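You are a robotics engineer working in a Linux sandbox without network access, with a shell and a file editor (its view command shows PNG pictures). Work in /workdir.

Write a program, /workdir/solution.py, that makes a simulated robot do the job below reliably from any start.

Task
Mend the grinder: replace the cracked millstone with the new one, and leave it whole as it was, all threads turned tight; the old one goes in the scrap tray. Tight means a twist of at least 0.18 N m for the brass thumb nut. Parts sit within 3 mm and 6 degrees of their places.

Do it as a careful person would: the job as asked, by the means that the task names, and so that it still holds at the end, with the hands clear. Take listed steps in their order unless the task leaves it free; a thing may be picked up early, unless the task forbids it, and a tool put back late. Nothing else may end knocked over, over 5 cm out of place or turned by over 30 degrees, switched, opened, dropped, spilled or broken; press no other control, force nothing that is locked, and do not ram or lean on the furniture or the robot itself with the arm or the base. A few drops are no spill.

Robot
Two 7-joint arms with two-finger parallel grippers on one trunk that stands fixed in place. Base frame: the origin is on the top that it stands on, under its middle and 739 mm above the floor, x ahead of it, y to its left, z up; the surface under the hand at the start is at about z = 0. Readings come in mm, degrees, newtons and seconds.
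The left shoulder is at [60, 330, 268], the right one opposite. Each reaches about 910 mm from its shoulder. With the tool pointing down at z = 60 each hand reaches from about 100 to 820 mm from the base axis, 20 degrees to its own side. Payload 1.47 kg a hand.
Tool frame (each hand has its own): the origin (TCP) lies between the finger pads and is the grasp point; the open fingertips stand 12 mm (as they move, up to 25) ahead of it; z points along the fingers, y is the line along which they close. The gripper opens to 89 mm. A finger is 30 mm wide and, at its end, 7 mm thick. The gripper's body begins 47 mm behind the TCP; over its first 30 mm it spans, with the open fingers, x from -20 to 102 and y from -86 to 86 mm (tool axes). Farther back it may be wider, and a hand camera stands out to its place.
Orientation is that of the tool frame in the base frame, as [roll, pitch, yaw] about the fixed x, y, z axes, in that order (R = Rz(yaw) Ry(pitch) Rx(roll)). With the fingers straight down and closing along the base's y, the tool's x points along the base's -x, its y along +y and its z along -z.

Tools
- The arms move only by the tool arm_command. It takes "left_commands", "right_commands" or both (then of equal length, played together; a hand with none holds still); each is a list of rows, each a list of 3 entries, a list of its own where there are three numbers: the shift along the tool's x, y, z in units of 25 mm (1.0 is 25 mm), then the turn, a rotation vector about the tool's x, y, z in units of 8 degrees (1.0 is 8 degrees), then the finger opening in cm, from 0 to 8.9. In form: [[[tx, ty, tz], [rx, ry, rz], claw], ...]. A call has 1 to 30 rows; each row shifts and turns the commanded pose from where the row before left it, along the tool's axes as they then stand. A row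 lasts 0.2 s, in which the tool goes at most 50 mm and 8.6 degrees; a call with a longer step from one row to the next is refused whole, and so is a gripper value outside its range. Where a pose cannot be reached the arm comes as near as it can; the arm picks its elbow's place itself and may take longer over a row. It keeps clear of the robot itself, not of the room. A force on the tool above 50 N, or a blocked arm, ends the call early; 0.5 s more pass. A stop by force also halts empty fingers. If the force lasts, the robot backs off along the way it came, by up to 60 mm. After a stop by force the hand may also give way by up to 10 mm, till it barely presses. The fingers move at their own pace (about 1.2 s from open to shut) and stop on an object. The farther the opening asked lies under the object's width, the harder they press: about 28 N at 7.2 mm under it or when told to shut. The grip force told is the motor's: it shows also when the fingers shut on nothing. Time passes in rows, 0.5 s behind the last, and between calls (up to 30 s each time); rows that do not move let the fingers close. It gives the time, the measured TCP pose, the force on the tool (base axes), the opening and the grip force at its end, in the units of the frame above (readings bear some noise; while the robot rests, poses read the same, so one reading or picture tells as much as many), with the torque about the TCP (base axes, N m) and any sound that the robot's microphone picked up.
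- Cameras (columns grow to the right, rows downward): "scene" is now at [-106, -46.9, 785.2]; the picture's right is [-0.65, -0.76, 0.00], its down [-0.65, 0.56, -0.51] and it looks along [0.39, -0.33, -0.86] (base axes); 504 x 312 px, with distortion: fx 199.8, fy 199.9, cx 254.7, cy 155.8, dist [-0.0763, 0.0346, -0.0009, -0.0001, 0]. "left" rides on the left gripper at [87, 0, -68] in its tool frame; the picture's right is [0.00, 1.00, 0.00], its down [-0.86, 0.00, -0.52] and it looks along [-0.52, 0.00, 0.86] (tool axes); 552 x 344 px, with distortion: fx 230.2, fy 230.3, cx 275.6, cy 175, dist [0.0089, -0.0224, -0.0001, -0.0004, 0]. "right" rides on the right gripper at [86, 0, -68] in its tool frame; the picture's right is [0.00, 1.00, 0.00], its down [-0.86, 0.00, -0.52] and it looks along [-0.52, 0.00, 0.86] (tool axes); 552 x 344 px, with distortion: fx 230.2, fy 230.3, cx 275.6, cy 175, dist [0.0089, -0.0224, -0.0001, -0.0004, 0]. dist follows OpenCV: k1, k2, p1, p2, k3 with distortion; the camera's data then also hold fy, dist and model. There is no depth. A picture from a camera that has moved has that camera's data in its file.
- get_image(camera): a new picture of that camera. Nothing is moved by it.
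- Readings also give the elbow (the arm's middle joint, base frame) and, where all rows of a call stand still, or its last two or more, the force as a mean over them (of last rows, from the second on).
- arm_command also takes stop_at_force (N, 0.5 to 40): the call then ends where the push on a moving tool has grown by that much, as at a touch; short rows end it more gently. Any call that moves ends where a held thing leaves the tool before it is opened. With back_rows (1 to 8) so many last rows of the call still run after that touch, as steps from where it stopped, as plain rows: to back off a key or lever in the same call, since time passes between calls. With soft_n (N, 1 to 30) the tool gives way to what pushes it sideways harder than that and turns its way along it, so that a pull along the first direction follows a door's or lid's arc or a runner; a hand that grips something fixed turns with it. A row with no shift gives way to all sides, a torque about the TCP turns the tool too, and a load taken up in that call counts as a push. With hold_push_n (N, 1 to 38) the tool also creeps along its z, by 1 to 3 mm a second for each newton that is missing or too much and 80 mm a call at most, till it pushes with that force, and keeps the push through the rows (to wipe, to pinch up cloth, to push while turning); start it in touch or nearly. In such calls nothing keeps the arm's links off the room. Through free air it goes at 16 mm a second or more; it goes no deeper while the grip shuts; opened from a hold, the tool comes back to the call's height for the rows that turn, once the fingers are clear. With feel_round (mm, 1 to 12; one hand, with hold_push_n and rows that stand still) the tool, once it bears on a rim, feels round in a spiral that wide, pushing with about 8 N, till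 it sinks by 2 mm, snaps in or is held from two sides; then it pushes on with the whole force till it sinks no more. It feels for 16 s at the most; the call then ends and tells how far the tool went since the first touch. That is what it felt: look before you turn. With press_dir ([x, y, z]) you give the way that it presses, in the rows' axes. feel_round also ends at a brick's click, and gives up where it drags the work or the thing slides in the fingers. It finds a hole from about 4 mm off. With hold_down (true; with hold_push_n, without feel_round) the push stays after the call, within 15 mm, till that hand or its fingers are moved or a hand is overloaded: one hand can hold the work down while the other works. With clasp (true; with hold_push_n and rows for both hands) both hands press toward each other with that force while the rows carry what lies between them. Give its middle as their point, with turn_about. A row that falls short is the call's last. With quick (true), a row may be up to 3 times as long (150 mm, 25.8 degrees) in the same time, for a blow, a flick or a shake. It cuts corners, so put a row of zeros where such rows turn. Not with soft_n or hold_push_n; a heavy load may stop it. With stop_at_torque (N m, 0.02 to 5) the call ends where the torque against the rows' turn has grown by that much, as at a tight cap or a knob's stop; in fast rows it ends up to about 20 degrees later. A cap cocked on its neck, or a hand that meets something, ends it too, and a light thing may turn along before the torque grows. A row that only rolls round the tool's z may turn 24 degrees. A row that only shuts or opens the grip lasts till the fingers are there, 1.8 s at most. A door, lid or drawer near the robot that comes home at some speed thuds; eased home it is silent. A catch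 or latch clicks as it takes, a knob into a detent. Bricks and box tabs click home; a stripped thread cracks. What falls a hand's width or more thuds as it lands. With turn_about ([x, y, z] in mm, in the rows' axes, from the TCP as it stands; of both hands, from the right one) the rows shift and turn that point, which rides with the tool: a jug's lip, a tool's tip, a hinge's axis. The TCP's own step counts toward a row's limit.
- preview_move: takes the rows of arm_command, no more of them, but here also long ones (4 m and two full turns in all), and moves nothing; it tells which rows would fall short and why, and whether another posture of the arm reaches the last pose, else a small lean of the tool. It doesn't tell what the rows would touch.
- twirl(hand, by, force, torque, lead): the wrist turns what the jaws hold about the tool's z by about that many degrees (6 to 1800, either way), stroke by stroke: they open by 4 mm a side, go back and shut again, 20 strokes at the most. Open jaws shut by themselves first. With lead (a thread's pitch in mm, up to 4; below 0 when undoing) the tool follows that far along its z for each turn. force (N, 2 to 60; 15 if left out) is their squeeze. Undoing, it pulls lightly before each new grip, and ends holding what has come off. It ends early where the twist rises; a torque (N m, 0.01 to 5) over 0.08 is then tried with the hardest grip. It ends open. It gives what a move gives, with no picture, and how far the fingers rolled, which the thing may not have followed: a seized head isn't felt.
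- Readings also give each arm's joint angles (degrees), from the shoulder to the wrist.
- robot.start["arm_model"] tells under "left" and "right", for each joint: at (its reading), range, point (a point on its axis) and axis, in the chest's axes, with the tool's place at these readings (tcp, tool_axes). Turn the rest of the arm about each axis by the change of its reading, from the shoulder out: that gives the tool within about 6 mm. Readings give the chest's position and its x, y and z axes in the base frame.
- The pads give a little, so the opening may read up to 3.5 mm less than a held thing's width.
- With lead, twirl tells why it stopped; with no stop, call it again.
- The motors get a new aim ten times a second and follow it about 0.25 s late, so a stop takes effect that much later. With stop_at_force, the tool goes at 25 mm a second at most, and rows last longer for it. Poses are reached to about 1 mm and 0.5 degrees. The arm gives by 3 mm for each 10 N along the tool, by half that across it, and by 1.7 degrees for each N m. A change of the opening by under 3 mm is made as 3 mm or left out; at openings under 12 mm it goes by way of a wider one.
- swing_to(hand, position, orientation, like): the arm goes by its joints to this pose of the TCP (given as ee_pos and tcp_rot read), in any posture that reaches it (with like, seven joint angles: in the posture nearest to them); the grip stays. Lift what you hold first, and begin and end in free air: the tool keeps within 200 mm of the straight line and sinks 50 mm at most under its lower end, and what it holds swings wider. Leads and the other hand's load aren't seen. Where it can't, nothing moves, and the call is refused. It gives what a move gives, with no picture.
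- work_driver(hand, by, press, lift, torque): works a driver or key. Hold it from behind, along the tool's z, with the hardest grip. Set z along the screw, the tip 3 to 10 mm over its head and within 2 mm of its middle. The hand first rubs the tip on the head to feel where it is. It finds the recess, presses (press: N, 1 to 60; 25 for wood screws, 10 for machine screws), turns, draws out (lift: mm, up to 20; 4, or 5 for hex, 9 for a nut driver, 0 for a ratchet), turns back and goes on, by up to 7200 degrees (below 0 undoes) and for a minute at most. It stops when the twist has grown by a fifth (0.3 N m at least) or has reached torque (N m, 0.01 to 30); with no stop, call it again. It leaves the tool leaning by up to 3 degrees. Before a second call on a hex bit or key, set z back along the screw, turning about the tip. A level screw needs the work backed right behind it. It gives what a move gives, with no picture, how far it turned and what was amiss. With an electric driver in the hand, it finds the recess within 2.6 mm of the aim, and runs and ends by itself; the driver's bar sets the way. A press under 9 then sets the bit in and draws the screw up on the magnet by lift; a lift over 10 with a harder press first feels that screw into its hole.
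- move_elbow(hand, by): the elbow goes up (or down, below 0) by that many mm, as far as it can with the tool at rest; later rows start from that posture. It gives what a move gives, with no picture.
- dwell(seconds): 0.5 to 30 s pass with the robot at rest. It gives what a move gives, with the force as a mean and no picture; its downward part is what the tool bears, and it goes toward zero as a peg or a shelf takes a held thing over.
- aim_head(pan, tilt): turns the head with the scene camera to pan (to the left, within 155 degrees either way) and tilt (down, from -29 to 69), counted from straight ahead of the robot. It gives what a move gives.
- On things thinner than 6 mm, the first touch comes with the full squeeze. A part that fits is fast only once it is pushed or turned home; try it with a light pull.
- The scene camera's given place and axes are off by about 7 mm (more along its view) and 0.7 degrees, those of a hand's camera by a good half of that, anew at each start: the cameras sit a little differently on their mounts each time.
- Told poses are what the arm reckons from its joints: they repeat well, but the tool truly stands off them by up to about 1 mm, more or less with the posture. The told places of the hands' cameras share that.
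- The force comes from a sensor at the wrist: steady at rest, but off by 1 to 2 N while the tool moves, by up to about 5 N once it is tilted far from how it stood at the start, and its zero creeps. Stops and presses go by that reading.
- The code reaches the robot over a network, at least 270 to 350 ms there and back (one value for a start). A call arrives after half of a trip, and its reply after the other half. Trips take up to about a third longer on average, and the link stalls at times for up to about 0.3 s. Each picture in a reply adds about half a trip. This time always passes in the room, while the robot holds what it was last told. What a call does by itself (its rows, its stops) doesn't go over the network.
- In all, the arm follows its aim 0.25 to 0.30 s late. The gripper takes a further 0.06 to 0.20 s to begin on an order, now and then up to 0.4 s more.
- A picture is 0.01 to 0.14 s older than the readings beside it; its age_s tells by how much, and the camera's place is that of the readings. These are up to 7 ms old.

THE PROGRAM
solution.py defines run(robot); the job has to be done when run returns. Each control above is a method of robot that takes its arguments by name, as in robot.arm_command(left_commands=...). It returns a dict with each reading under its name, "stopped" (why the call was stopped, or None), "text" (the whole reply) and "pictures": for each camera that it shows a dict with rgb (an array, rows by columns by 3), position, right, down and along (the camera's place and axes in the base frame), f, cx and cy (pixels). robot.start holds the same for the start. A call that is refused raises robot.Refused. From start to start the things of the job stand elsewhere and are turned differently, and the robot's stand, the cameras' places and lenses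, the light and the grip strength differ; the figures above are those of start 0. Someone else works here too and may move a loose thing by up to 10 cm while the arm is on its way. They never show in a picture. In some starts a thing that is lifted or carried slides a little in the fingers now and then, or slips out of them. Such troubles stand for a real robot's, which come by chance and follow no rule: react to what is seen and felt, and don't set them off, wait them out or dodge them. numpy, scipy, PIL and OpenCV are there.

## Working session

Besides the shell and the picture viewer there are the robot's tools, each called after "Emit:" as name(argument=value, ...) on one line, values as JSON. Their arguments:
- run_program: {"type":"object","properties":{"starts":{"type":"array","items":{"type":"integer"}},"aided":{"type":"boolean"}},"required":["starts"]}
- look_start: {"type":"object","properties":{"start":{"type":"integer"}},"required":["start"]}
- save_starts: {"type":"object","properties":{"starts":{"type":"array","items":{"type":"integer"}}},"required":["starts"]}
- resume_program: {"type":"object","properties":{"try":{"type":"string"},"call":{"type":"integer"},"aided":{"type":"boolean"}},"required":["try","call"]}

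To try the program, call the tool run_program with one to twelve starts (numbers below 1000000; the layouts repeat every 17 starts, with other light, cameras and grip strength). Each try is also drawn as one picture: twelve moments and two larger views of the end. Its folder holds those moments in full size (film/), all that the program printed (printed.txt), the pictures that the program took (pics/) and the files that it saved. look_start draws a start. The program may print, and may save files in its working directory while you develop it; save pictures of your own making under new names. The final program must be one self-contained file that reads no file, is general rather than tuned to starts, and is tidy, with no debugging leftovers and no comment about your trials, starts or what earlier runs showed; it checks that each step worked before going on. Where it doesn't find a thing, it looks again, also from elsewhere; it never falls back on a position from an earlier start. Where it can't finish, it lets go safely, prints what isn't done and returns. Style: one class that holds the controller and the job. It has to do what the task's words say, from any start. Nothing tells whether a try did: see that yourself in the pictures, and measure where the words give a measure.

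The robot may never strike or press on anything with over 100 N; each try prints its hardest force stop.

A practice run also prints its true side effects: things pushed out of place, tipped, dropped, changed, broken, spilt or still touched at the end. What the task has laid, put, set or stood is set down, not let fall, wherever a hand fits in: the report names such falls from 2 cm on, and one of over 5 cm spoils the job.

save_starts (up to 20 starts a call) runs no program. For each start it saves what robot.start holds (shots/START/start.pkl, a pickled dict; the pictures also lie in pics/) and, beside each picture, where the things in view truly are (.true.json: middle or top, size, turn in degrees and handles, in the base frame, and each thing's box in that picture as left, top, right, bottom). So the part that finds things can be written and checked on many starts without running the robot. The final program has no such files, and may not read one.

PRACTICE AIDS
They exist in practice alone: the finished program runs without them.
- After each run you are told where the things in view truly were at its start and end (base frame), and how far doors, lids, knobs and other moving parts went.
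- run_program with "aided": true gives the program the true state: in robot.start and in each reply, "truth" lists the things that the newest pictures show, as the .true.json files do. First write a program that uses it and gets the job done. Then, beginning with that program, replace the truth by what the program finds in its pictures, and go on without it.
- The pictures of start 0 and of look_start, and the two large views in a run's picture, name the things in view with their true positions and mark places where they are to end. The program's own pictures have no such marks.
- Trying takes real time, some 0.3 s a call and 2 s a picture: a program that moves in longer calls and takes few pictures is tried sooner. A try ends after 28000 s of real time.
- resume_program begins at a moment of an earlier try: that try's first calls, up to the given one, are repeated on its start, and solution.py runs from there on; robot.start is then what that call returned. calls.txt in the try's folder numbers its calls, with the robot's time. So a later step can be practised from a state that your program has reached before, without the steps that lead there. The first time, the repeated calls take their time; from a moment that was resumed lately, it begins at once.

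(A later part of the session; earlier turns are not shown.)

View /workdir/view/b.png

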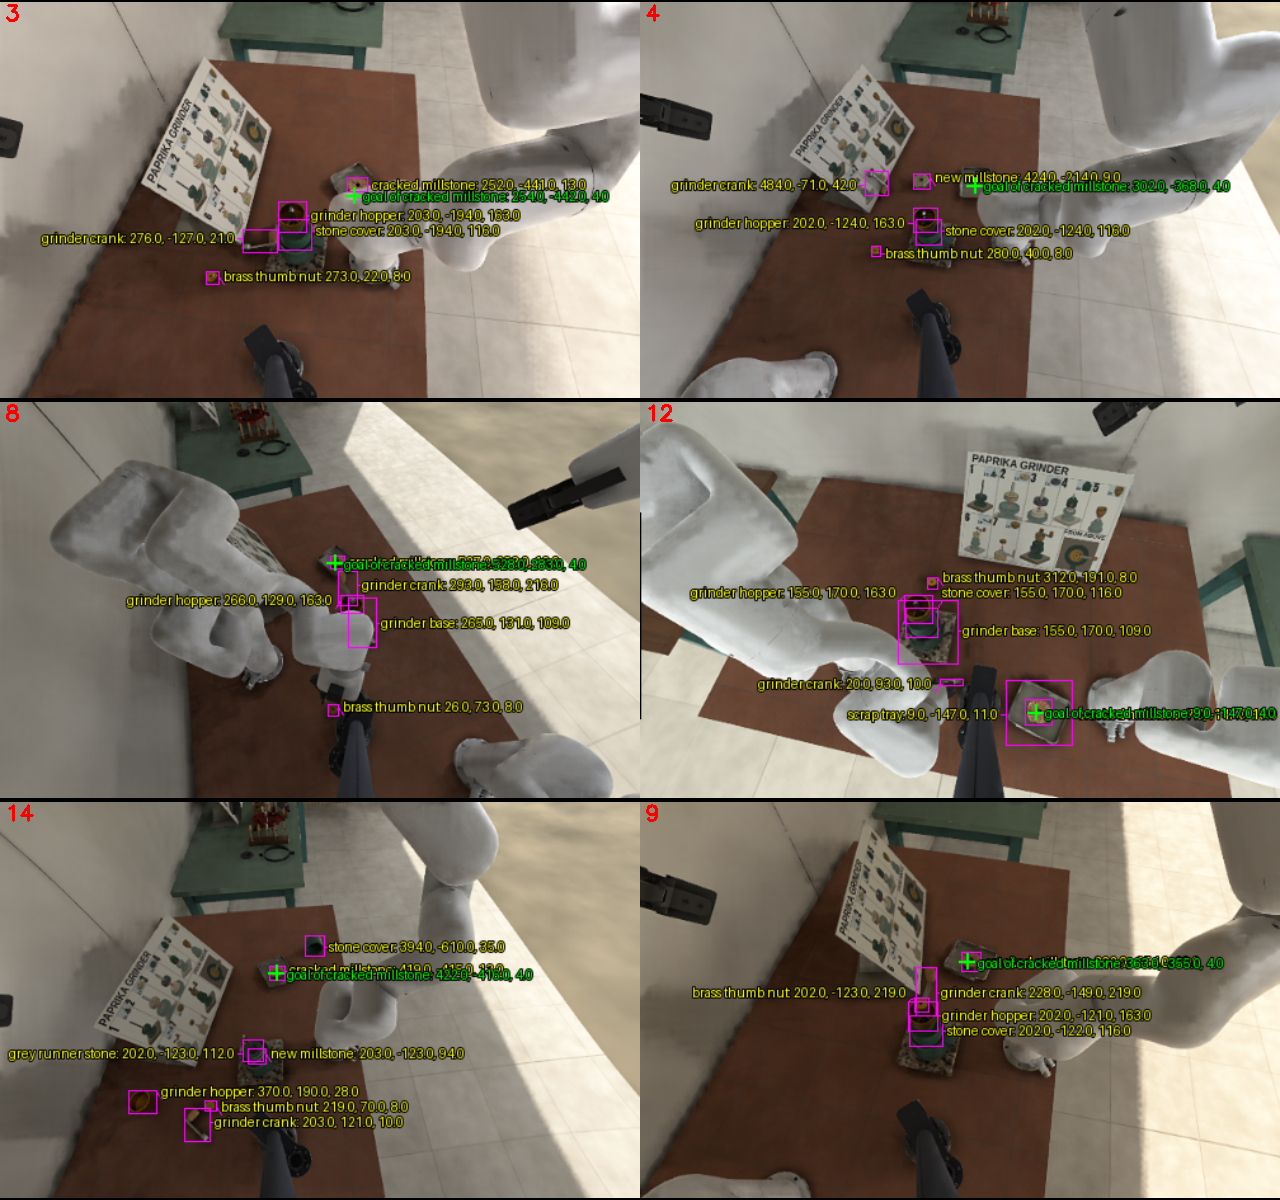

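```bash
cd /workdir && cat src/a_head.py
```

```text
"""Mend the grinder: strip it, swap the cracked millstone for the new one, and build it up again.

Lengths are in mm and angles in degrees. A pose is (origin, axes) in the base frame. A stance is a pose of the tool
as (x, y, z, yaw of the camera's side, lean toward that side). A step is a shift and a rotation vector in one row.
"""
from collections import Counter
from contextlib import suppress
from itertools import product
from types import SimpleNamespace

import cv2
import numpy as np
from scipy import ndimage
from scipy.spatial.distance import cdist
from scipy.spatial.transform import Rotation

# ---------------------------------------------------------------------- the job's things

OLD, NEW, RUNNER = "cracked millstone", "new millstone", "runner stone"
STRIPPING = ("nut", "crank", "hopper", "cover", RUNNER, OLD)
BUILDING = (NEW, RUNNER, "cover", "hopper", "crank", "nut")

# Shapes stand on their origin. A turned piece is (x of its axis, rows of (z, inner radius, outer radius)), rounded
# between its first and last row; a block is (x from, x to, half its width, z from, z to). A filler is a turned piece
# and a packing is a block that only hides things.
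STONE_HEIGHT = 18
STONE = dict(turned=[(0, [(0.5, 6.5, 28.7), (STONE_HEIGHT, 6.5, 28.7)])])
SHAPES = {
    "base": dict(turned=[(0, [(73, 36.3, 42.3), (91, 36.3, 42.3)]), (0, [(85, 0, 5.5), (199, 0, 5.5)]),
                         (0, [(209.5, 0, 2.7), (218, 0, 2.7)])],
                 blocks=[(-70, 70, 70, 0, 16), (-4, 4, 4, 199, 209.5)],
                 filler=[(0, [(16, 0, 50), (24, 0, 50), (50, 0, 24), (73, 0, 24), (73.1, 0, 37), (85, 0, 37)])]),
    OLD: STONE, NEW: STONE, RUNNER: STONE,
    "cover": dict(turned=[(0, [(0, 32, 35.3), (39, 32, 35.3), (43.5, 30, 33.5), (46, 0, 19.6)]),
                          (0, [(46, 16, 19.6), (62, 16.5, 19.6)])]),
    "hopper": dict(turned=[(0, [(0, 13, 15.1), (7.5, 13, 15.1), (12, 14, 19.4), (28.4, 26, 29), (56, 26.6, 29)])]),
    "crank": dict(turned=[(0, [(0, 0, 11.3), (11.7, 0, 11.3)]),
                          (74, [(4, 0, 10.4), (32, 0, 11.3), (38, 0, 10.2), (41, 0, 3)])],
                  blocks=[(9, 80, 6.1, 0, 4), (-4.3, 4.3, 4.3, 11.6, 11.7)]),
    "nut": dict(turned=[(0, [(0, 3.1, 7.9), (4, 3.1, 7.9)]), (0, [(4, 3.1, 13.6), (16, 3.1, 13.6)])]),
    "tray": dict(blocks=[(-65, 65, 55, 0, 22)]),
}
GRINDER_BULK = dict(turned=[(0, [(0, 0, 52), (28, 0, 52)]), (0, [(0, 0, 43), (91, 0, 43)]),
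                            (0, [(91, 0, 14), (218, 0, 14)])])
# The spout stands a quarter turn clockwise of the crank.
SPOUT = dict(blocks=[(36, 66, 10, 49, 63), (36, 54, 10, 56, 75)])
SEATS = {"base": 0, OLD: 85, NEW: 85, RUNNER: 103, "cover": 85, "hopper": 135, "crank": 199, "nut": 211}
# Heights of a part's foot at which it can catch on its way down the spindle.
LEDGES = {OLD: (209.5, 199), NEW: (209.5, 199), RUNNER: (209.5, 199), "cover": (91,), "hopper": (147,),
          "crank": (209.5,), "nut": ()}
SPINDLE_TOP = 218
PITCH, THREAD = 1.0, 6.5
CRANK_SAG = 6
TRAY_FLOOR, PLINTH = 4, 16
# The turn after which a thing that isn't round looks the same again.
PERIODS = {"base": 90, "crank": 360, "tray": 180}
# The tilts at which a part can come to rest after a fall; at PROPPED it leans on the plinth or the tray.
PROPPED = 18
TILTS = {OLD: (0, PROPPED, 90), NEW: (0, PROPPED, 90), RUNNER: (0, PROPPED, 90), "cover": (0, PROPPED, 90, 180),
         "hopper": (0, 64, 90, 180), "crank": (0, 90, -90), "nut": (0, 90, 180)}
# Parts with one plain face: which way the other face looks, and between which radii its grooves, bush or neck show.
MARKS = {NEW: (1, 11, 24), RUNNER: (1, 11, 16), "nut": (-1, 6.5, 9.5)}

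# ---------------------------------------------------------------------- how they are handled

LEAN = 38
LEANS = (0, 19, -19, 28, LEAN, -LEAN, LEAN - 90)
# On the grinder: width between the pads, height of the fingers' lowest corner over the part's foot, and lean.
GRIPS = {OLD: (58, 9.5, LEAN), NEW: (58, 9.5, LEAN), RUNNER: (58, 4, LEAN), "cover": (71, 26, LEAN),
         "hopper": (58, 33, LEAN), "crank": (21, 2, 0), "nut": (27, 2, 0)}
# Elsewhere: the middle of a round piece that can be gripped from any side.
HANDLES = {OLD: (0, 0, 9), NEW: (0, 0, 9), RUNNER: (0, 0, 9), "cover": (0, 0, 24), "hopper": (0, 0, 43),
           "crank": (74, 0, 26), "nut": (0, 0, 10)}
OVER_SPINDLE = 233
HOVER = 70
DRAG = 100
SNUG_TORQUE, TIGHT_TORQUE = 0.08, 0.26

# ---------------------------------------------------------------------- the robot

HANDS = ("left", "right")
# An arm's foot, with the distance that the robot keeps from it.
ARM_FOOT = dict(turned=[(0, [(0, 0, 78), (70, 0, 78)]), (0, [(70, 0, 68), (270, 0, 68)])])
HAND_CAMERA = (np.array([86.5, 0, -68]), Rotation.from_euler("zy", [90, -31], degrees=True).as_matrix())
GRID_ORIGIN, GRID_SIZE, GRID_STEP = np.array([-500.0, -1100.0, 5.0]), (160, 220, 29), 10.0
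UP, LEVEL = np.array([0.0, 0.0, 1.0]), np.eye(3)


# ---------------------------------------------------------------------- geometry

def turn(rotvec):
    return Rotation.from_rotvec(rotvec, degrees=True).as_matrix()


def wrap(angle):
    return (angle + 180) % 360 - 180


def heading(vector):
    return np.degrees(np.arctan2(vector[1], vector[0]))


def bearing(angle):
    return np.stack([np.cos(np.radians(angle)), np.sin(np.radians(angle)), 0.0 * angle], -1)


def apart(a, b):
    """The distance between points as seen from above."""
    return np.linalg.norm(a[..., :2] - b[..., :2], axis=-1)


def lifted(height):
    return np.multiply.outer(height, np.eye(5)[2])


def cells_of(points):
    """The index of each point in the grid that maps the room."""
    return tuple(np.clip(np.round((points - GRID_ORIGIN) / GRID_STEP).astype(int), 0, np.array(GRID_SIZE) - 1).T)


def upright(position, yaw=0.0):
    """The pose of a thing that stands level."""
    return np.array(position, float), turn(yaw * UP)


def tilt_of(pose):
    return np.degrees(np.arccos(np.clip(pose[1][2, 2], -1, 1)))


def compose(pose, inner):
    return pose[0] + pose[1] @ inner[0], pose[1] @ inner[1]


def invert(pose):
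    return -pose[0] @ pose[1], pose[1].T


def placed(pose, points):
    return points @ pose[1].T + pose[0]


def shifted(pose, frame, step):
    """The pose after a step along and about the frame's axes."""
    return pose[0] + frame @ step[:3], turn(frame @ step[3:]) @ pose[1]


def step_between(before, after):
    """The step from one pose to another, in the axes of the first."""
    shift, axes = compose(invert(before), after)
    return np.r_[shift, Rotation.from_matrix(axes).as_rotvec(degrees=True)]


def lattice(*ranges):
    """All steps on a grid; each range is (reach to either side, spacing), or None where the step stays zero."""
    ticks = [np.zeros(1) if r is None else r[1] * np.arange(-int(r[0] / r[1]), int(r[0] / r[1]) + 1) for r in ranges]
    ticks += [np.zeros(1)] * (6 - len(ticks))
    return np.stack(np.meshgrid(*ticks, indexing="ij"), -1).reshape(-1, 6)


def ring(radius, z, count=8):
    return radius * bearing(np.arange(count) * 360 / count) + z * UP


def border(half_x, half_y, z):
    ticks = (-1, -0.5, 0, 0.5, 1)
    return np.array([(x * half_x, y * half_y, z) for x in ticks for y in ticks if 1 in (abs(x), abs(y))])


def stacked(names, drawn=None, lift=0):
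    """The shape of the named parts, each in its seat. Those that aren't drawn only hide what lies behind them."""
    shape = dict(turned=[], blocks=[], filler=[], packing=[])
    for name in names:
        rise, hidden = SEATS[name] + lift, drawn is not None and name not in drawn
        for kind in ("turned", "filler"):
            shape["filler" if hidden else kind] += [(x, [(z + rise, inner, outer) for z, inner, outer in rows])
                                                    for x, rows in SHAPES[name].get(kind, [])]
        shape["packing" if hidden else "blocks"] += [(x0, x1, half, z0 + rise, z1 + rise)
                                                     for x0, x1, half, z0, z1 in SHAPES[name].get("blocks", [])]
    return shape


def hull(shape):
    """Points all round the shape."""
    return np.vstack([ring(outer, z, 12) + [x, 0, 0] for x, rows in shape.get("turned", []) for z, _, outer in rows]
                     + [border((x1 - x0) / 2, half, z1) + [(x0 + x1) / 2, 0, 0]
                        for x0, x1, half, _, z1 in shape.get("blocks", [])])


def middle_of(name):
    """The middle of a part's body, in its own axes; for the crank that of its hub."""
    return UP * (6 if name == "crank" else hull(SHAPES[name])[:, 2].max() / 2)


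def resting(name, ground, yaw, tilt):
    """The pose of a part that rests at this tilt with its middle over the ground. The crank tilts about its bar."""
    axes = turn(yaw * UP) @ turn(tilt * LEVEL[int(name != "crank")])
    return ground - axes @ middle_of(name) * [1, 1, 0] - min((hull(SHAPES[name]) @ axes[2]).min(), 0) * UP, axes


def within(shape, points, skin=0.25):
    """Which points lie in the shape's material, by more than skin."""
    x, y, z = np.moveaxis(points, -1, 0)
    inside = np.zeros(x.shape, bool)
    for axis, rows in shape.get("turned", []) + shape.get("filler", []):
        zs, inner, outer = np.transpose(rows)
        radius = np.hypot(x - axis, y)
        inside |= ((z > zs[0] + skin) & (z < zs[-1] - skin)
                   & (radius < np.interp(z, zs, outer) - skin) & (radius > np.interp(z, zs, inner) - 1e-6))
    for x0, x1, half, z0, z1 in shape.get("blocks", []) + shape.get("packing", []):
        inside |= (x > x0 + skin) & (x < x1 - skin) & (np.abs(y) < half - skin) & (z > z0 + skin) & (z < z1 - skin)
    return inside


def gap_to(shape, pose, points):
    """The distance of the points from the posed shape, taken as solid."""
    x, y, z = np.moveaxis((points - pose[0]) @ pose[1], -1, 0)
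    gaps = []
    for axis, rows in shape.get("turned", []):
        radius = np.hypot(x - axis, y)
        for (z0, _, r0), (z1, _, r1) in zip(rows, rows[1:]):
            gaps.append(np.hypot(np.maximum(radius - max(r0, r1), 0), z - np.clip(z, z0, z1)))
    for x0, x1, half, z0, z1 in shape.get("blocks", []):
        gaps.append(np.hypot(np.hypot(x - np.clip(x, x0, x1), y - np.clip(y, -half, half)), z - np.clip(z, z0, z1)))
    return np.min(gaps, 0)


# ---------------------------------------------------------------------- hand and arm

def fingertip(opening):
    """How far the fingertips stand ahead of the TCP."""
    return np.interp(opening, [0, 28, 58, 71, 89], [25, 24.8, 21.2, 18.2, 12])


def finger_depth(opening, lean):
    """How far the fingers' lowest corner lies under the TCP."""
    return fingertip(opening) * np.cos(np.radians(lean)) + 15 * np.abs(np.sin(np.radians(lean)))


def finger_shape(opening):
    """The fingers' edges as the hand's camera sees them, in the tool's axes."""
    pad, tip = opening / 2 + 0.3, fingertip(opening) - 0.7
    lines = np.array([[(-15, pad, tip - 33), (-15, pad, tip - 2)], [(-13, pad, tip), (11, pad, tip)],
                      [(15, pad + 1.7, tip - 0.6), (15, pad + 5.8, tip - 0.6)],
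                      [(15, pad + 7.3, tip - 2), (15, pad + 7.3, tip - 12)]])
    return dict(lines=[*lines, *(lines * [1, -1, 1])])


def hand_balls(opening):
    """Balls (x, y, z, radius) in the tool's axes that cover the hand and its camera."""
    pad, tip = opening / 2, fingertip(opening)
    side = [(x, pad + 4, tip - depth, 6) for x in (-10, 0, 10) for depth in (5, 17, 29)]
    side += [(0, pad + 8, tip - 45, 16), (0, pad + 20, -48, 20), (0, 45, -72, 26), (0, 25, -105, 38),
             (84, 26, -74, 20), (55, 15, -100, 25)]
    middle = [(84, 0, -74, 20), (-10, 0, -135, 48), (0, 0, -190, 46)]
    return np.array(side + [(x, -y, z, radius) for x, y, z, radius in side] + middle, float)


def wide(name):
    """The opening with which the fingers go round a part."""
    return min(GRIPS[name][0] + 20, 89)


def attitudes(stances):
    """The tool's axes at each stance."""
    out, lean = bearing(stances[..., 3]), np.radians(stances[..., 4:])
    return np.stack([np.cos(lean) * out - np.sin(lean) * UP, np.cross(out, UP),
                     -np.sin(lean) * out - np.cos(lean) * UP], -1)


def stances_at(points, yaws, leans):
    return np.stack(np.broadcast_arrays(*np.moveaxis(points, -1, 0), yaws, leans), -1).astype(float)


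def resting_lean(axis):
    """The lean at which a part with this axis in the tool's frame stands level, or else lies a quarter turn over."""
    lean = np.degrees(np.arctan2(-axis[0], -axis[2]))
    while not min(LEANS) - 14 < lean < max(LEANS) + 16:
        lean -= 90 * np.sign(lean)
    return np.clip(lean, min(LEANS) - 4, max(LEANS) + 6)


def mounting_stances(name, origin, yaws):
    """The stances that grip a part standing level at the origin as it is gripped on the grinder."""
    width, corner, lean = GRIPS[name]
    return stances_at(origin + (corner + finger_depth(width, lean)) * UP, yaws, lean)


def handle_stances(name, pose):
    """The stances that grip a part by its round piece, however it lies; also with the pads' very ends."""
    yaws = heading(pose[1][:, 2]) + np.array([0, 180]) if 8 < tilt_of(pose) < 172 else np.arange(0, 360, 6)
    yaws, leans, short = np.transpose(list(product(yaws, LEANS, (0, 11))))
    width, middle = GRIPS[name][0], placed(pose, np.array(HANDLES[name]))
    floor = placed(pose, hull(SHAPES[name]))[:, 2].min()
    sin, cos = np.sin(np.radians(leans)), np.cos(np.radians(leans))
    back = np.copysign(short + np.maximum(fingertip(width) * np.abs(sin) - 15 * cos, 0), leans)
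    height = np.maximum(middle[2] + (fingertip(width) - 14) * cos, floor + 2.5 + finger_depth(width, leans))
    return np.c_[(middle + back[:, None] * bearing(yaws))[:, :2], height, yaws, leans]


def rights(stance, pose):
    """Whether a part gripped in this stance can be set down level, or else a quarter turn nearer to that."""
    axis = pose[1][:, 2] @ attitudes(stance)
    return attitudes(np.r_[stance[:4], resting_lean(axis)])[2] @ axis > min(pose[1][2, 2] + 0.9, 0.993)


def settled(pose, floor):
    """How a part comes to rest on the floor when it is let go: a slight tilt doesn't last."""
    return upright(np.r_[pose[0][:2], floor], heading(pose[1][:, 0])) if pose[1][2, 2] > 0.98 else pose


def carried(name, stance, before, after):
    """The stance that goes with a part after it has shifted on the table, and its bar or lying axis has turned."""
    old, new = (axes[:, 0 if name == "crank" else 2] for _, axes in (before, after))
    twist = (heading(new) - heading(old)) * (abs(old[2]) < 0.99)
    return np.r_[(after[0] + turn(twist * UP) @ (stance[:3] - before[0]))[:2], stance[2:] + [0, twist, 0]]


def read_arm(readings, hand):
    """The arm's model in the base frame."""
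    model = readings["arm_model"][hand]
    chest, axes = np.array(readings["chest position"]), np.array(readings["chest axes"])
    points, directions = np.array(model["point"]) @ axes + chest, np.array(model["axis"]) @ axes
< truncated lines 324-397 >
...- wrist) * directions[:, 4]).sum(-1, keepdims=True)
    balls = [(shoulder + side * directions[:, 1], 68) for side in (-40, 40)]
    balls += [(shoulder + (elbow - shoulder) * t, 68) for t in (0.25, 0.5, 0.75, 1)]
    balls += [(bend + (wrist - bend) * t, 55) for t in (0, 0.25, 0.5, 0.75, 1)] + [(last, 50)]
    centres = np.stack([centre for centre, _ in balls], 1)
    return centres.reshape(joints.shape[:-1] + centres.shape[1:]), np.array([radius for _, radius in balls])


def routes(start, end):
    """Ways between two polar stances, each as five corners: up, on to a turning point, on again, and down."""
    low, found = min(start[2], end[2]), []
    floors = [start[2], end[2], (start[2] + end[2]) / 2, *(z for z in range(150, 480, 45) if z > low)]
    for floor, bulge, timing, early, late in product(floors, (0, -90, 90, -180, 180), (0.5, 0, 1), (0, 1), (0, 1)):
        middle = start + (end - start) * [0.5, 0.5, 0, timing, timing] + [bulge, 0, floor - start[2], 0, 0]
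        found.append([start, start + lifted(early * max(floor - start[2], 0)), middle,
                      end + lifted(late * max(floor - end[2], 0)), end])
    return np.unique(found, axis=0)


def legs(ways, step, angle):
    """How many rows each leg of each way takes, if a row may go so far and turn so much."""
    distance, azimuth, z, yaw, lean = np.moveaxis(np.diff(ways, axis=-2), -1, 0)
    sweep = np.radians(azimuth) * np.maximum(ways[..., 1:, 0], ways[..., :-1, 0])
    length, swivel = np.linalg.norm([distance, sweep, z], axis=0), np.hypot(azimuth + yaw, lean)
    return np.maximum(length / step, swivel / angle) + 0.1 * length / step


def along(ways, counts):
    """The stances along each way, so many on each leg."""
    return np.concatenate([ways[..., :1, :]] + [
        np.linspace(ways[..., k, :], ways[..., k + 1, :], int(np.ceil(count)) + 1, axis=-2)[..., 1:, :]
        for k, count in enumerate(counts)], -2)


# ---------------------------------------------------------------------- pictures: outlines and edges

def outline(shape, eye, spacing):
    """Points and tangents along the shape's rims and limbs, as far as the shape leaves them in sight of the eye."""
    points, tangents, lines = [], [], list(shape.get("lines", []))
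    for axis, rows in shape.get("turned", []):
        centre = np.array([axis, 0.0, 0.0])
        off = eye - centre
        faces = [(z1 - z0, r0 - r1) for (z0, _, r0), (z1, _, r1) in zip(rows, rows[1:])]
        mouth = rows[0] if eye[2] < rows[0][0] else rows[-1]
        for k, (z, radius) in enumerate([(z, outer) for z, _, outer in rows] + [mouth[:2]] * (mouth[1] > 0)):
            spokes = ring(1, 0, max(12, int(2 * np.pi * radius / spacing)))
            if 0 < k < len(faces):
                below, above = ((spokes @ off - radius) * out + (eye[2] - z) * up > 0 for out, up in faces[k - 1:k + 1])
                spokes = spokes[below != above]
            points.append(centre + radius * spokes + z * UP)
            tangents.append(np.cross(UP, spokes))
        for (z0, _, r0), (z1, _, r1) in zip(rows, rows[1:]):
            cosine = (r0 + (r1 - r0) * (eye[2] - z0) / (z1 - z0)) / max(np.hypot(*off[:2]), 1e-6)
            for side in (-1, 1) if abs(cosine) < 1 else ():
                spoke = bearing(heading(off) + side * np.degrees(np.arccos(cosine)))
                lines.append((centre + r0 * spoke + z0 * UP, centre + r1 * spoke + z1 * UP))
    for x0, x1, half, z0, z1 in shape.get("blocks", []):
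        corners = [(x0, -half), (x1, -half), (x1, half), (x0, half)]
        lines += [((*a, z), (*b, z)) for a, b in zip(corners, corners[1:] + corners[:1]) for z in (z0, z1)]
    for a, b in np.array(lines, float).reshape(-1, 2, 3):
        count = max(1, int(np.linalg.norm(b - a) / spacing))
        points.append(a + (b - a) * (np.arange(count)[:, None] + 0.5) / count)
        tangents.append(np.tile((b - a) / np.linalg.norm(b - a), (count, 1)))
    points, tangents = np.vstack(points), np.vstack(tangents)
    rays = (eye - points) / np.linalg.norm(eye - points, axis=1, keepdims=True)
    reach = np.r_[np.arange(1.5, 60, 1.5), np.arange(60, 240, 3.0)]
    clear = ~within(shape, points[:, None] + reach[:, None] * rays[:, None]).any(1)
    return points[clear], tangents[clear]


def camera_pose(picture):
    return np.array(picture["position"], float), np.transpose([picture["right"], picture["down"], picture["along"]])


def project(view, points):
    """The pixels of points in the base frame."""
    local = (points - view.eye[0]) @ view.eye[1]
    depth = np.maximum(local[..., 2], 1e-3)
    x, y = np.clip(local[..., 0] / depth, -2, 2), np.clip(local[..., 1] / depth, -2, 2)
    k1, k2, p1, p2, k3 = view.dist
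    r2 = np.minimum(x * x + y * y, 3)
    radial = 1 + r2 * (k1 + r2 * (k2 + r2 * k3))
    return np.stack([view.f * (x * radial + 2 * p1 * x * y + p2 * (r2 + 2 * x * x)) + view.cx,
                     view.fy * (y * radial + p1 * (r2 + 2 * y * y) + 2 * p2 * x * y) + view.cy], -1)


def sample(image, pixels, outside=0.0):
    """The image's values at the pixels, between its grid points too."""
    flat = pixels.reshape(-1, 2).astype(np.float32)
    grid = np.resize(flat, (len(flat) // 1024 + 1, 1024, 2))
    values = cv2.remap(image, grid, None, cv2.INTER_LINEAR, borderValue=(outside,) * 4)
    return values.reshape(-1, *image.shape[2:])[:len(flat)].reshape(pixels.shape[:-1] + image.shape[2:])


def visible(view, points):
    """Which points lie in the picture, and not behind the fingers or what they hold."""
    pixels, rays = project(view, points), points - view.eye[0]
    keep = (pixels > 5).all(1) & (pixels < np.array(view.rgb.shape[1::-1]) - 6).all(1)
    length = np.linalg.norm(rays, axis=1, keepdims=True)
    along = view.eye[0] + np.minimum(np.linspace(50, 170, 41), length)[..., None] * (rays / length)[:, None]
    if view.load:
        keep &= gap_to(*view.load, along).min(1) > 2
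    if view.opening:
        x, y, z = np.moveaxis(placed(invert(view.tool), along), -1, 0)
        depth, side = fingertip(view.opening) - z, np.abs(y) - view.opening / 2
        keep &= ~((np.abs(x) < 17) & (depth > -2) & (side > -0.5) & (side < 10 + 0.25 * depth)).any(1)
    return keep


def without(view, *screens):
    """The view with its load or its fingers' opening struck out, so that they hide nothing."""
    return SimpleNamespace(**{**vars(view), **dict.fromkeys(screens)})


def in_sight(view, shape, pose, spacing):
    """The outline of the posed shape, in its own axes, as far as the view shows it."""
    points, tangents = outline(shape, (view.eye[0] - pose[0]) @ pose[1], spacing)
    keep = visible(view, placed(pose, points))
    return points[keep], tangents[keep]


def across(view, points, tangents):
    """The pixels of edge points, the directions across the edge there, and the edge's length in the picture."""
    pixels = project(view, points)
    along = project(view, points + 0.5 * tangents) - pixels
    length = np.linalg.norm(along, axis=-1, keepdims=True) + 1e-9
    return pixels, along[..., ::-1] * [-1, 1] / length, length[..., 0]


def edge_field(rgb):
    """The structure tensor of the picture's colours, relative to the local brightness."""
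    image = cv2.GaussianBlur(rgb, (0, 0), 0.9)
    scale = 1 / (cv2.GaussianBlur(image.mean(-1), (0, 0), 3) + 25)[..., None]
    gx, gy = (cv2.Sobel(image, cv2.CV_32F, dx, 1 - dx) * scale / 8 for dx in (1, 0))
    return np.stack([(gx * gx).sum(-1), (gx * gy).sum(-1), (gy * gy).sum(-1)], -1)


def search(view, shape, pose, frame, steps, costs=(0,) * 6):
    """The step from the pose that lays most of the shape's outline on the picture's edges, and that share."""
    points, tangents = in_sight(view, shape, pose, 5.0)
    if len(points) < 6:
        return np.zeros(6), 0.0
    scores = []
    for part in np.array_split(steps, len(steps) // 1500 + 1):
        turns = np.swapaxes(turn(part[:, 3:] @ frame.T) @ pose[1], 1, 2)
        pixels, normals, _ = across(view, points @ turns + (pose[0] + part[:, :3] @ frame.T)[:, None], tangents @ turns)
        xx, xy, yy = np.moveaxis(sample(view.edges, pixels), -1, 0)
        square = xx * normals[..., 0] ** 2 + 2 * xy * normals[..., 0] * normals[..., 1] + yy * normals[..., 1] ** 2
        strength = np.sqrt(np.abs(square)) - np.sqrt(np.abs(xx + yy - square))
        scores.append(np.tanh(np.maximum(strength, 0) / 0.06).mean(1))
    scores = np.concatenate(scores) - np.abs(steps) @ costs
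    return steps[scores.argmax()], scores.max()


def match(view, shape, pose, reach, twist=0):
    """The pose within reach and twist of the given one at which the shape's outline suits best, and its score."""
    spacing = 1.0 if reach < 12 else 2.0
    steps = lattice((reach, spacing), (reach, spacing), None, None, None, (twist, 3))
    step, score = search(view, shape, pose, LEVEL, steps)
    return shifted(pose, LEVEL, step), score


def nearest_edges(view, pixels, normals, width):
    """For each edge point, the distance in pixels to the picture's nearest clear edge, and how clear that is."""
    offsets = np.arange(-4.5, 4.6, 0.5)
    strip = (pixels[:, None, None] + offsets[:, None, None] * normals[:, None, None]
             + np.arange(-2, 3)[:, None] * (normals[:, ::-1] * [1, -1])[:, None, None])
    profile = ndimage.gaussian_filter1d(sample(view.rgb, strip).mean(2), 1.0, axis=1)
    slope = np.linalg.norm(np.gradient(profile, 0.5, axis=1), axis=-1) / (profile.mean((1, 2))[:, None] + 25)
    before, here, after = slope[:, :-2], slope[:, 1:-1], slope[:, 2:]
    peaks = (here >= before) & (here > after)
    merit = peaks * np.sqrt(here) * np.exp(-0.5 * (offsets[1:-1] / width) ** 2)
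    index = np.arange(len(pixels)), merit.argmax(1)
    a, b, c = before[index], here[index], after[index]
    distance = offsets[1:-1][index[1]] + 0.25 * (a - c) / np.minimum(a - 2 * b + c, -1e-9)
    return np.where(peaks[index], distance, 0), peaks[index] * b * b / (b * b + 0.06 ** 2)


def fit(view, shape, pose, frame, slack, start=(0,) * 6):
    """Lay the shape's outline on the picture's edges; gives the pose and the share of the outline that lies on them.

    slack tells how far the pose may give along and about the frame's axes, and start is a first step from it.
    """
    free, state, support = np.flatnonzero(slack), np.array(start, float), 0.0
    stiffness = np.array(slack, float)[free] ** -2
    for width in (2.5, 2.0, 1.5, 1.2, 1.0, 1.0):
        guess = shifted(pose, frame, state)
        points, tangents = in_sight(view, shape, guess, 2.0)
        if len(points) < 6:
            return guess, 0.0
        pixels, normals, length = across(view, placed(guess, points), tangents @ guess[1].T)
        gaps, clarity = nearest_edges(view, pixels, normals, width)
        clarity *= np.minimum(length, 1)
        nudged = [project(view, placed(shifted(pose, frame, state + 0.01 * np.eye(6)[k]), points)) for k in free]
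        slopes = ((nudged - pixels) * normals).sum(-1).T / 0.01
        step = np.zeros(len(free))
        for _ in range(8):
            weights = clarity / (1 + ((gaps - slopes @ step) / (0.45 * width)) ** 2) ** 2
            step = np.linalg.solve(slopes.T * weights @ slopes + np.diag(stiffness),
                                   slopes.T @ (weights * gaps) - state[free] * stiffness)
        state[free] += step
        support = np.mean((np.abs(gaps - slopes @ step) < 0.8) * (clarity > 0.12))
    return shifted(pose, frame, state), support


def wrong_way_round(view, name, pose, belief):
    """Whether the face that the part shows isn't the one that the pose has there. Edge-on, the believed pose tells."""
    side, inner, outer = MARKS[name]
    eye, middle = placed(invert(pose), view.eye[0]) - HANDLES[name], HANDLES[name][2]
    facing = eye[2] / np.linalg.norm(eye)
    if abs(facing) < 0.5:
        return pose[1][:, 2] @ belief[1][:, 2] < 0
    z = middle + np.sign(facing) * (2 * middle_of(name)[2] - middle)
    face = placed(pose, np.array([ring(radius, z, 64) for radius in np.linspace(inner, outer, 7)]))
    contrast = np.sqrt(sample(view.edges, project(view, face))[..., ::2].sum(-1))
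    return (np.median(contrast.max(0)) > 0.065) != (facing * side > 0)


# ---------------------------------------------------------------------- pictures: tints

# Windows of redness, yellowness and brightness, on a log scale and relative to the table.
ANY = (-9, 9)
TINTS = {"table": ((-0.18, 9), (-9, 0.3), ANY), "green": ((-9, -0.47), ANY, ANY), "brass": ((-0.3, 9), (0.35, 9), ANY),
         "pale": ((-0.5, -0.18), (-9, 0.35), (-0.7, 9)), "tan": ((-0.2, 0.05), (-0.12, 0.28), (0.15, 9)),
         "sand": ((-0.47, -0.18), (-0.15, 0.3), (0, 9)), "slate": ((-0.5, -0.22), (-0.45, -0.12), (-0.7, 0.7))}
# What a thing looks like from afar: the tint at points around it, then the tints at points on it, in its own axes.
LOOKS = {
    "base": [("table", border(95, 95, 0)), ("green", np.vstack([ring(30, 70), ring(40, 25)])),
             ("other", border(60, 60, 16))],
    OLD: [("plain", ring(41, 9, 12)), ("tan", ring(17, 18))],
    NEW: [("table", ring(41, 9, 12)), ("sand", ring(17, 18))],
    RUNNER: [("table", ring(41, 9, 12)), ("slate", ring(17, 18))],
    "cover": [("table", ring(56, 25, 12)), ("green", ring(26, 44))],
    "hopper": [("table", ring(48, 30, 12)), ("brass", ring(20, 50))],
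    "crank": [("table", np.array([(x, y, 2) for x in (0, 20, 40) for y in (-20, 20)] + [(-22, 0, 6)])),
              ("pale", np.array([(-6, 0, 12), (7, 0, 12), (22, 0, 4), (34, 0, 4), (46, 0, 4)])),
              ("tan", ring(4, 30) + [74, 0, 0])],
    "nut": [("table", ring(27, 8, 12)), ("brass", ring(8, 16))],
    "tray": [("table", border(80, 70, 10)), ("pale", np.vstack([border(50, 40, 8), ring(18, 4)]))],
}


def colour(rgb):
    """Redness, yellowness and brightness of each pixel, on a log scale."""
    logs = np.log(cv2.GaussianBlur(rgb, (0, 0), 0.8) + 6)
    return np.stack([logs[..., 0] - logs[..., 1], logs[..., 1] - logs[..., 2], logs.mean(-1)], -1)


def tint_maps(rgb, table):
    """For each tint, how much each pixel has it. table is the table's colour as this camera sees it."""
    colours = colour(rgb) - table

    def share(tint):
        low, high = np.transpose(TINTS[tint])
        return np.clip(0.5 + np.minimum(colours - low, high - colours) / 0.08, 0, 1).prod(-1).astype(np.float32)

    bright, is_table = colours[..., 2].copy(), share("table")
    lit, weight = (cv2.GaussianBlur(image, (0, 0), 40) for image in (is_table * bright, is_table))
    colours[..., 2] -= lit / (weight + 0.01)
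    tints = {tint: share(tint) for tint in TINTS}
    return dict(tints, bright=bright, other=(1 - is_table) * (1 - tints["green"]), plain=1 - tints["tan"])


def likeness(view, name, origins, axes):
    """For each of the named thing's tints, how much of it shows with the thing at each origin, from 0 to 1."""
    return [sample(view.tints[tint], project(view, origins[..., None, :] + points @ axes.T)).mean(-1)
            for tint, points in LOOKS[name]]
```

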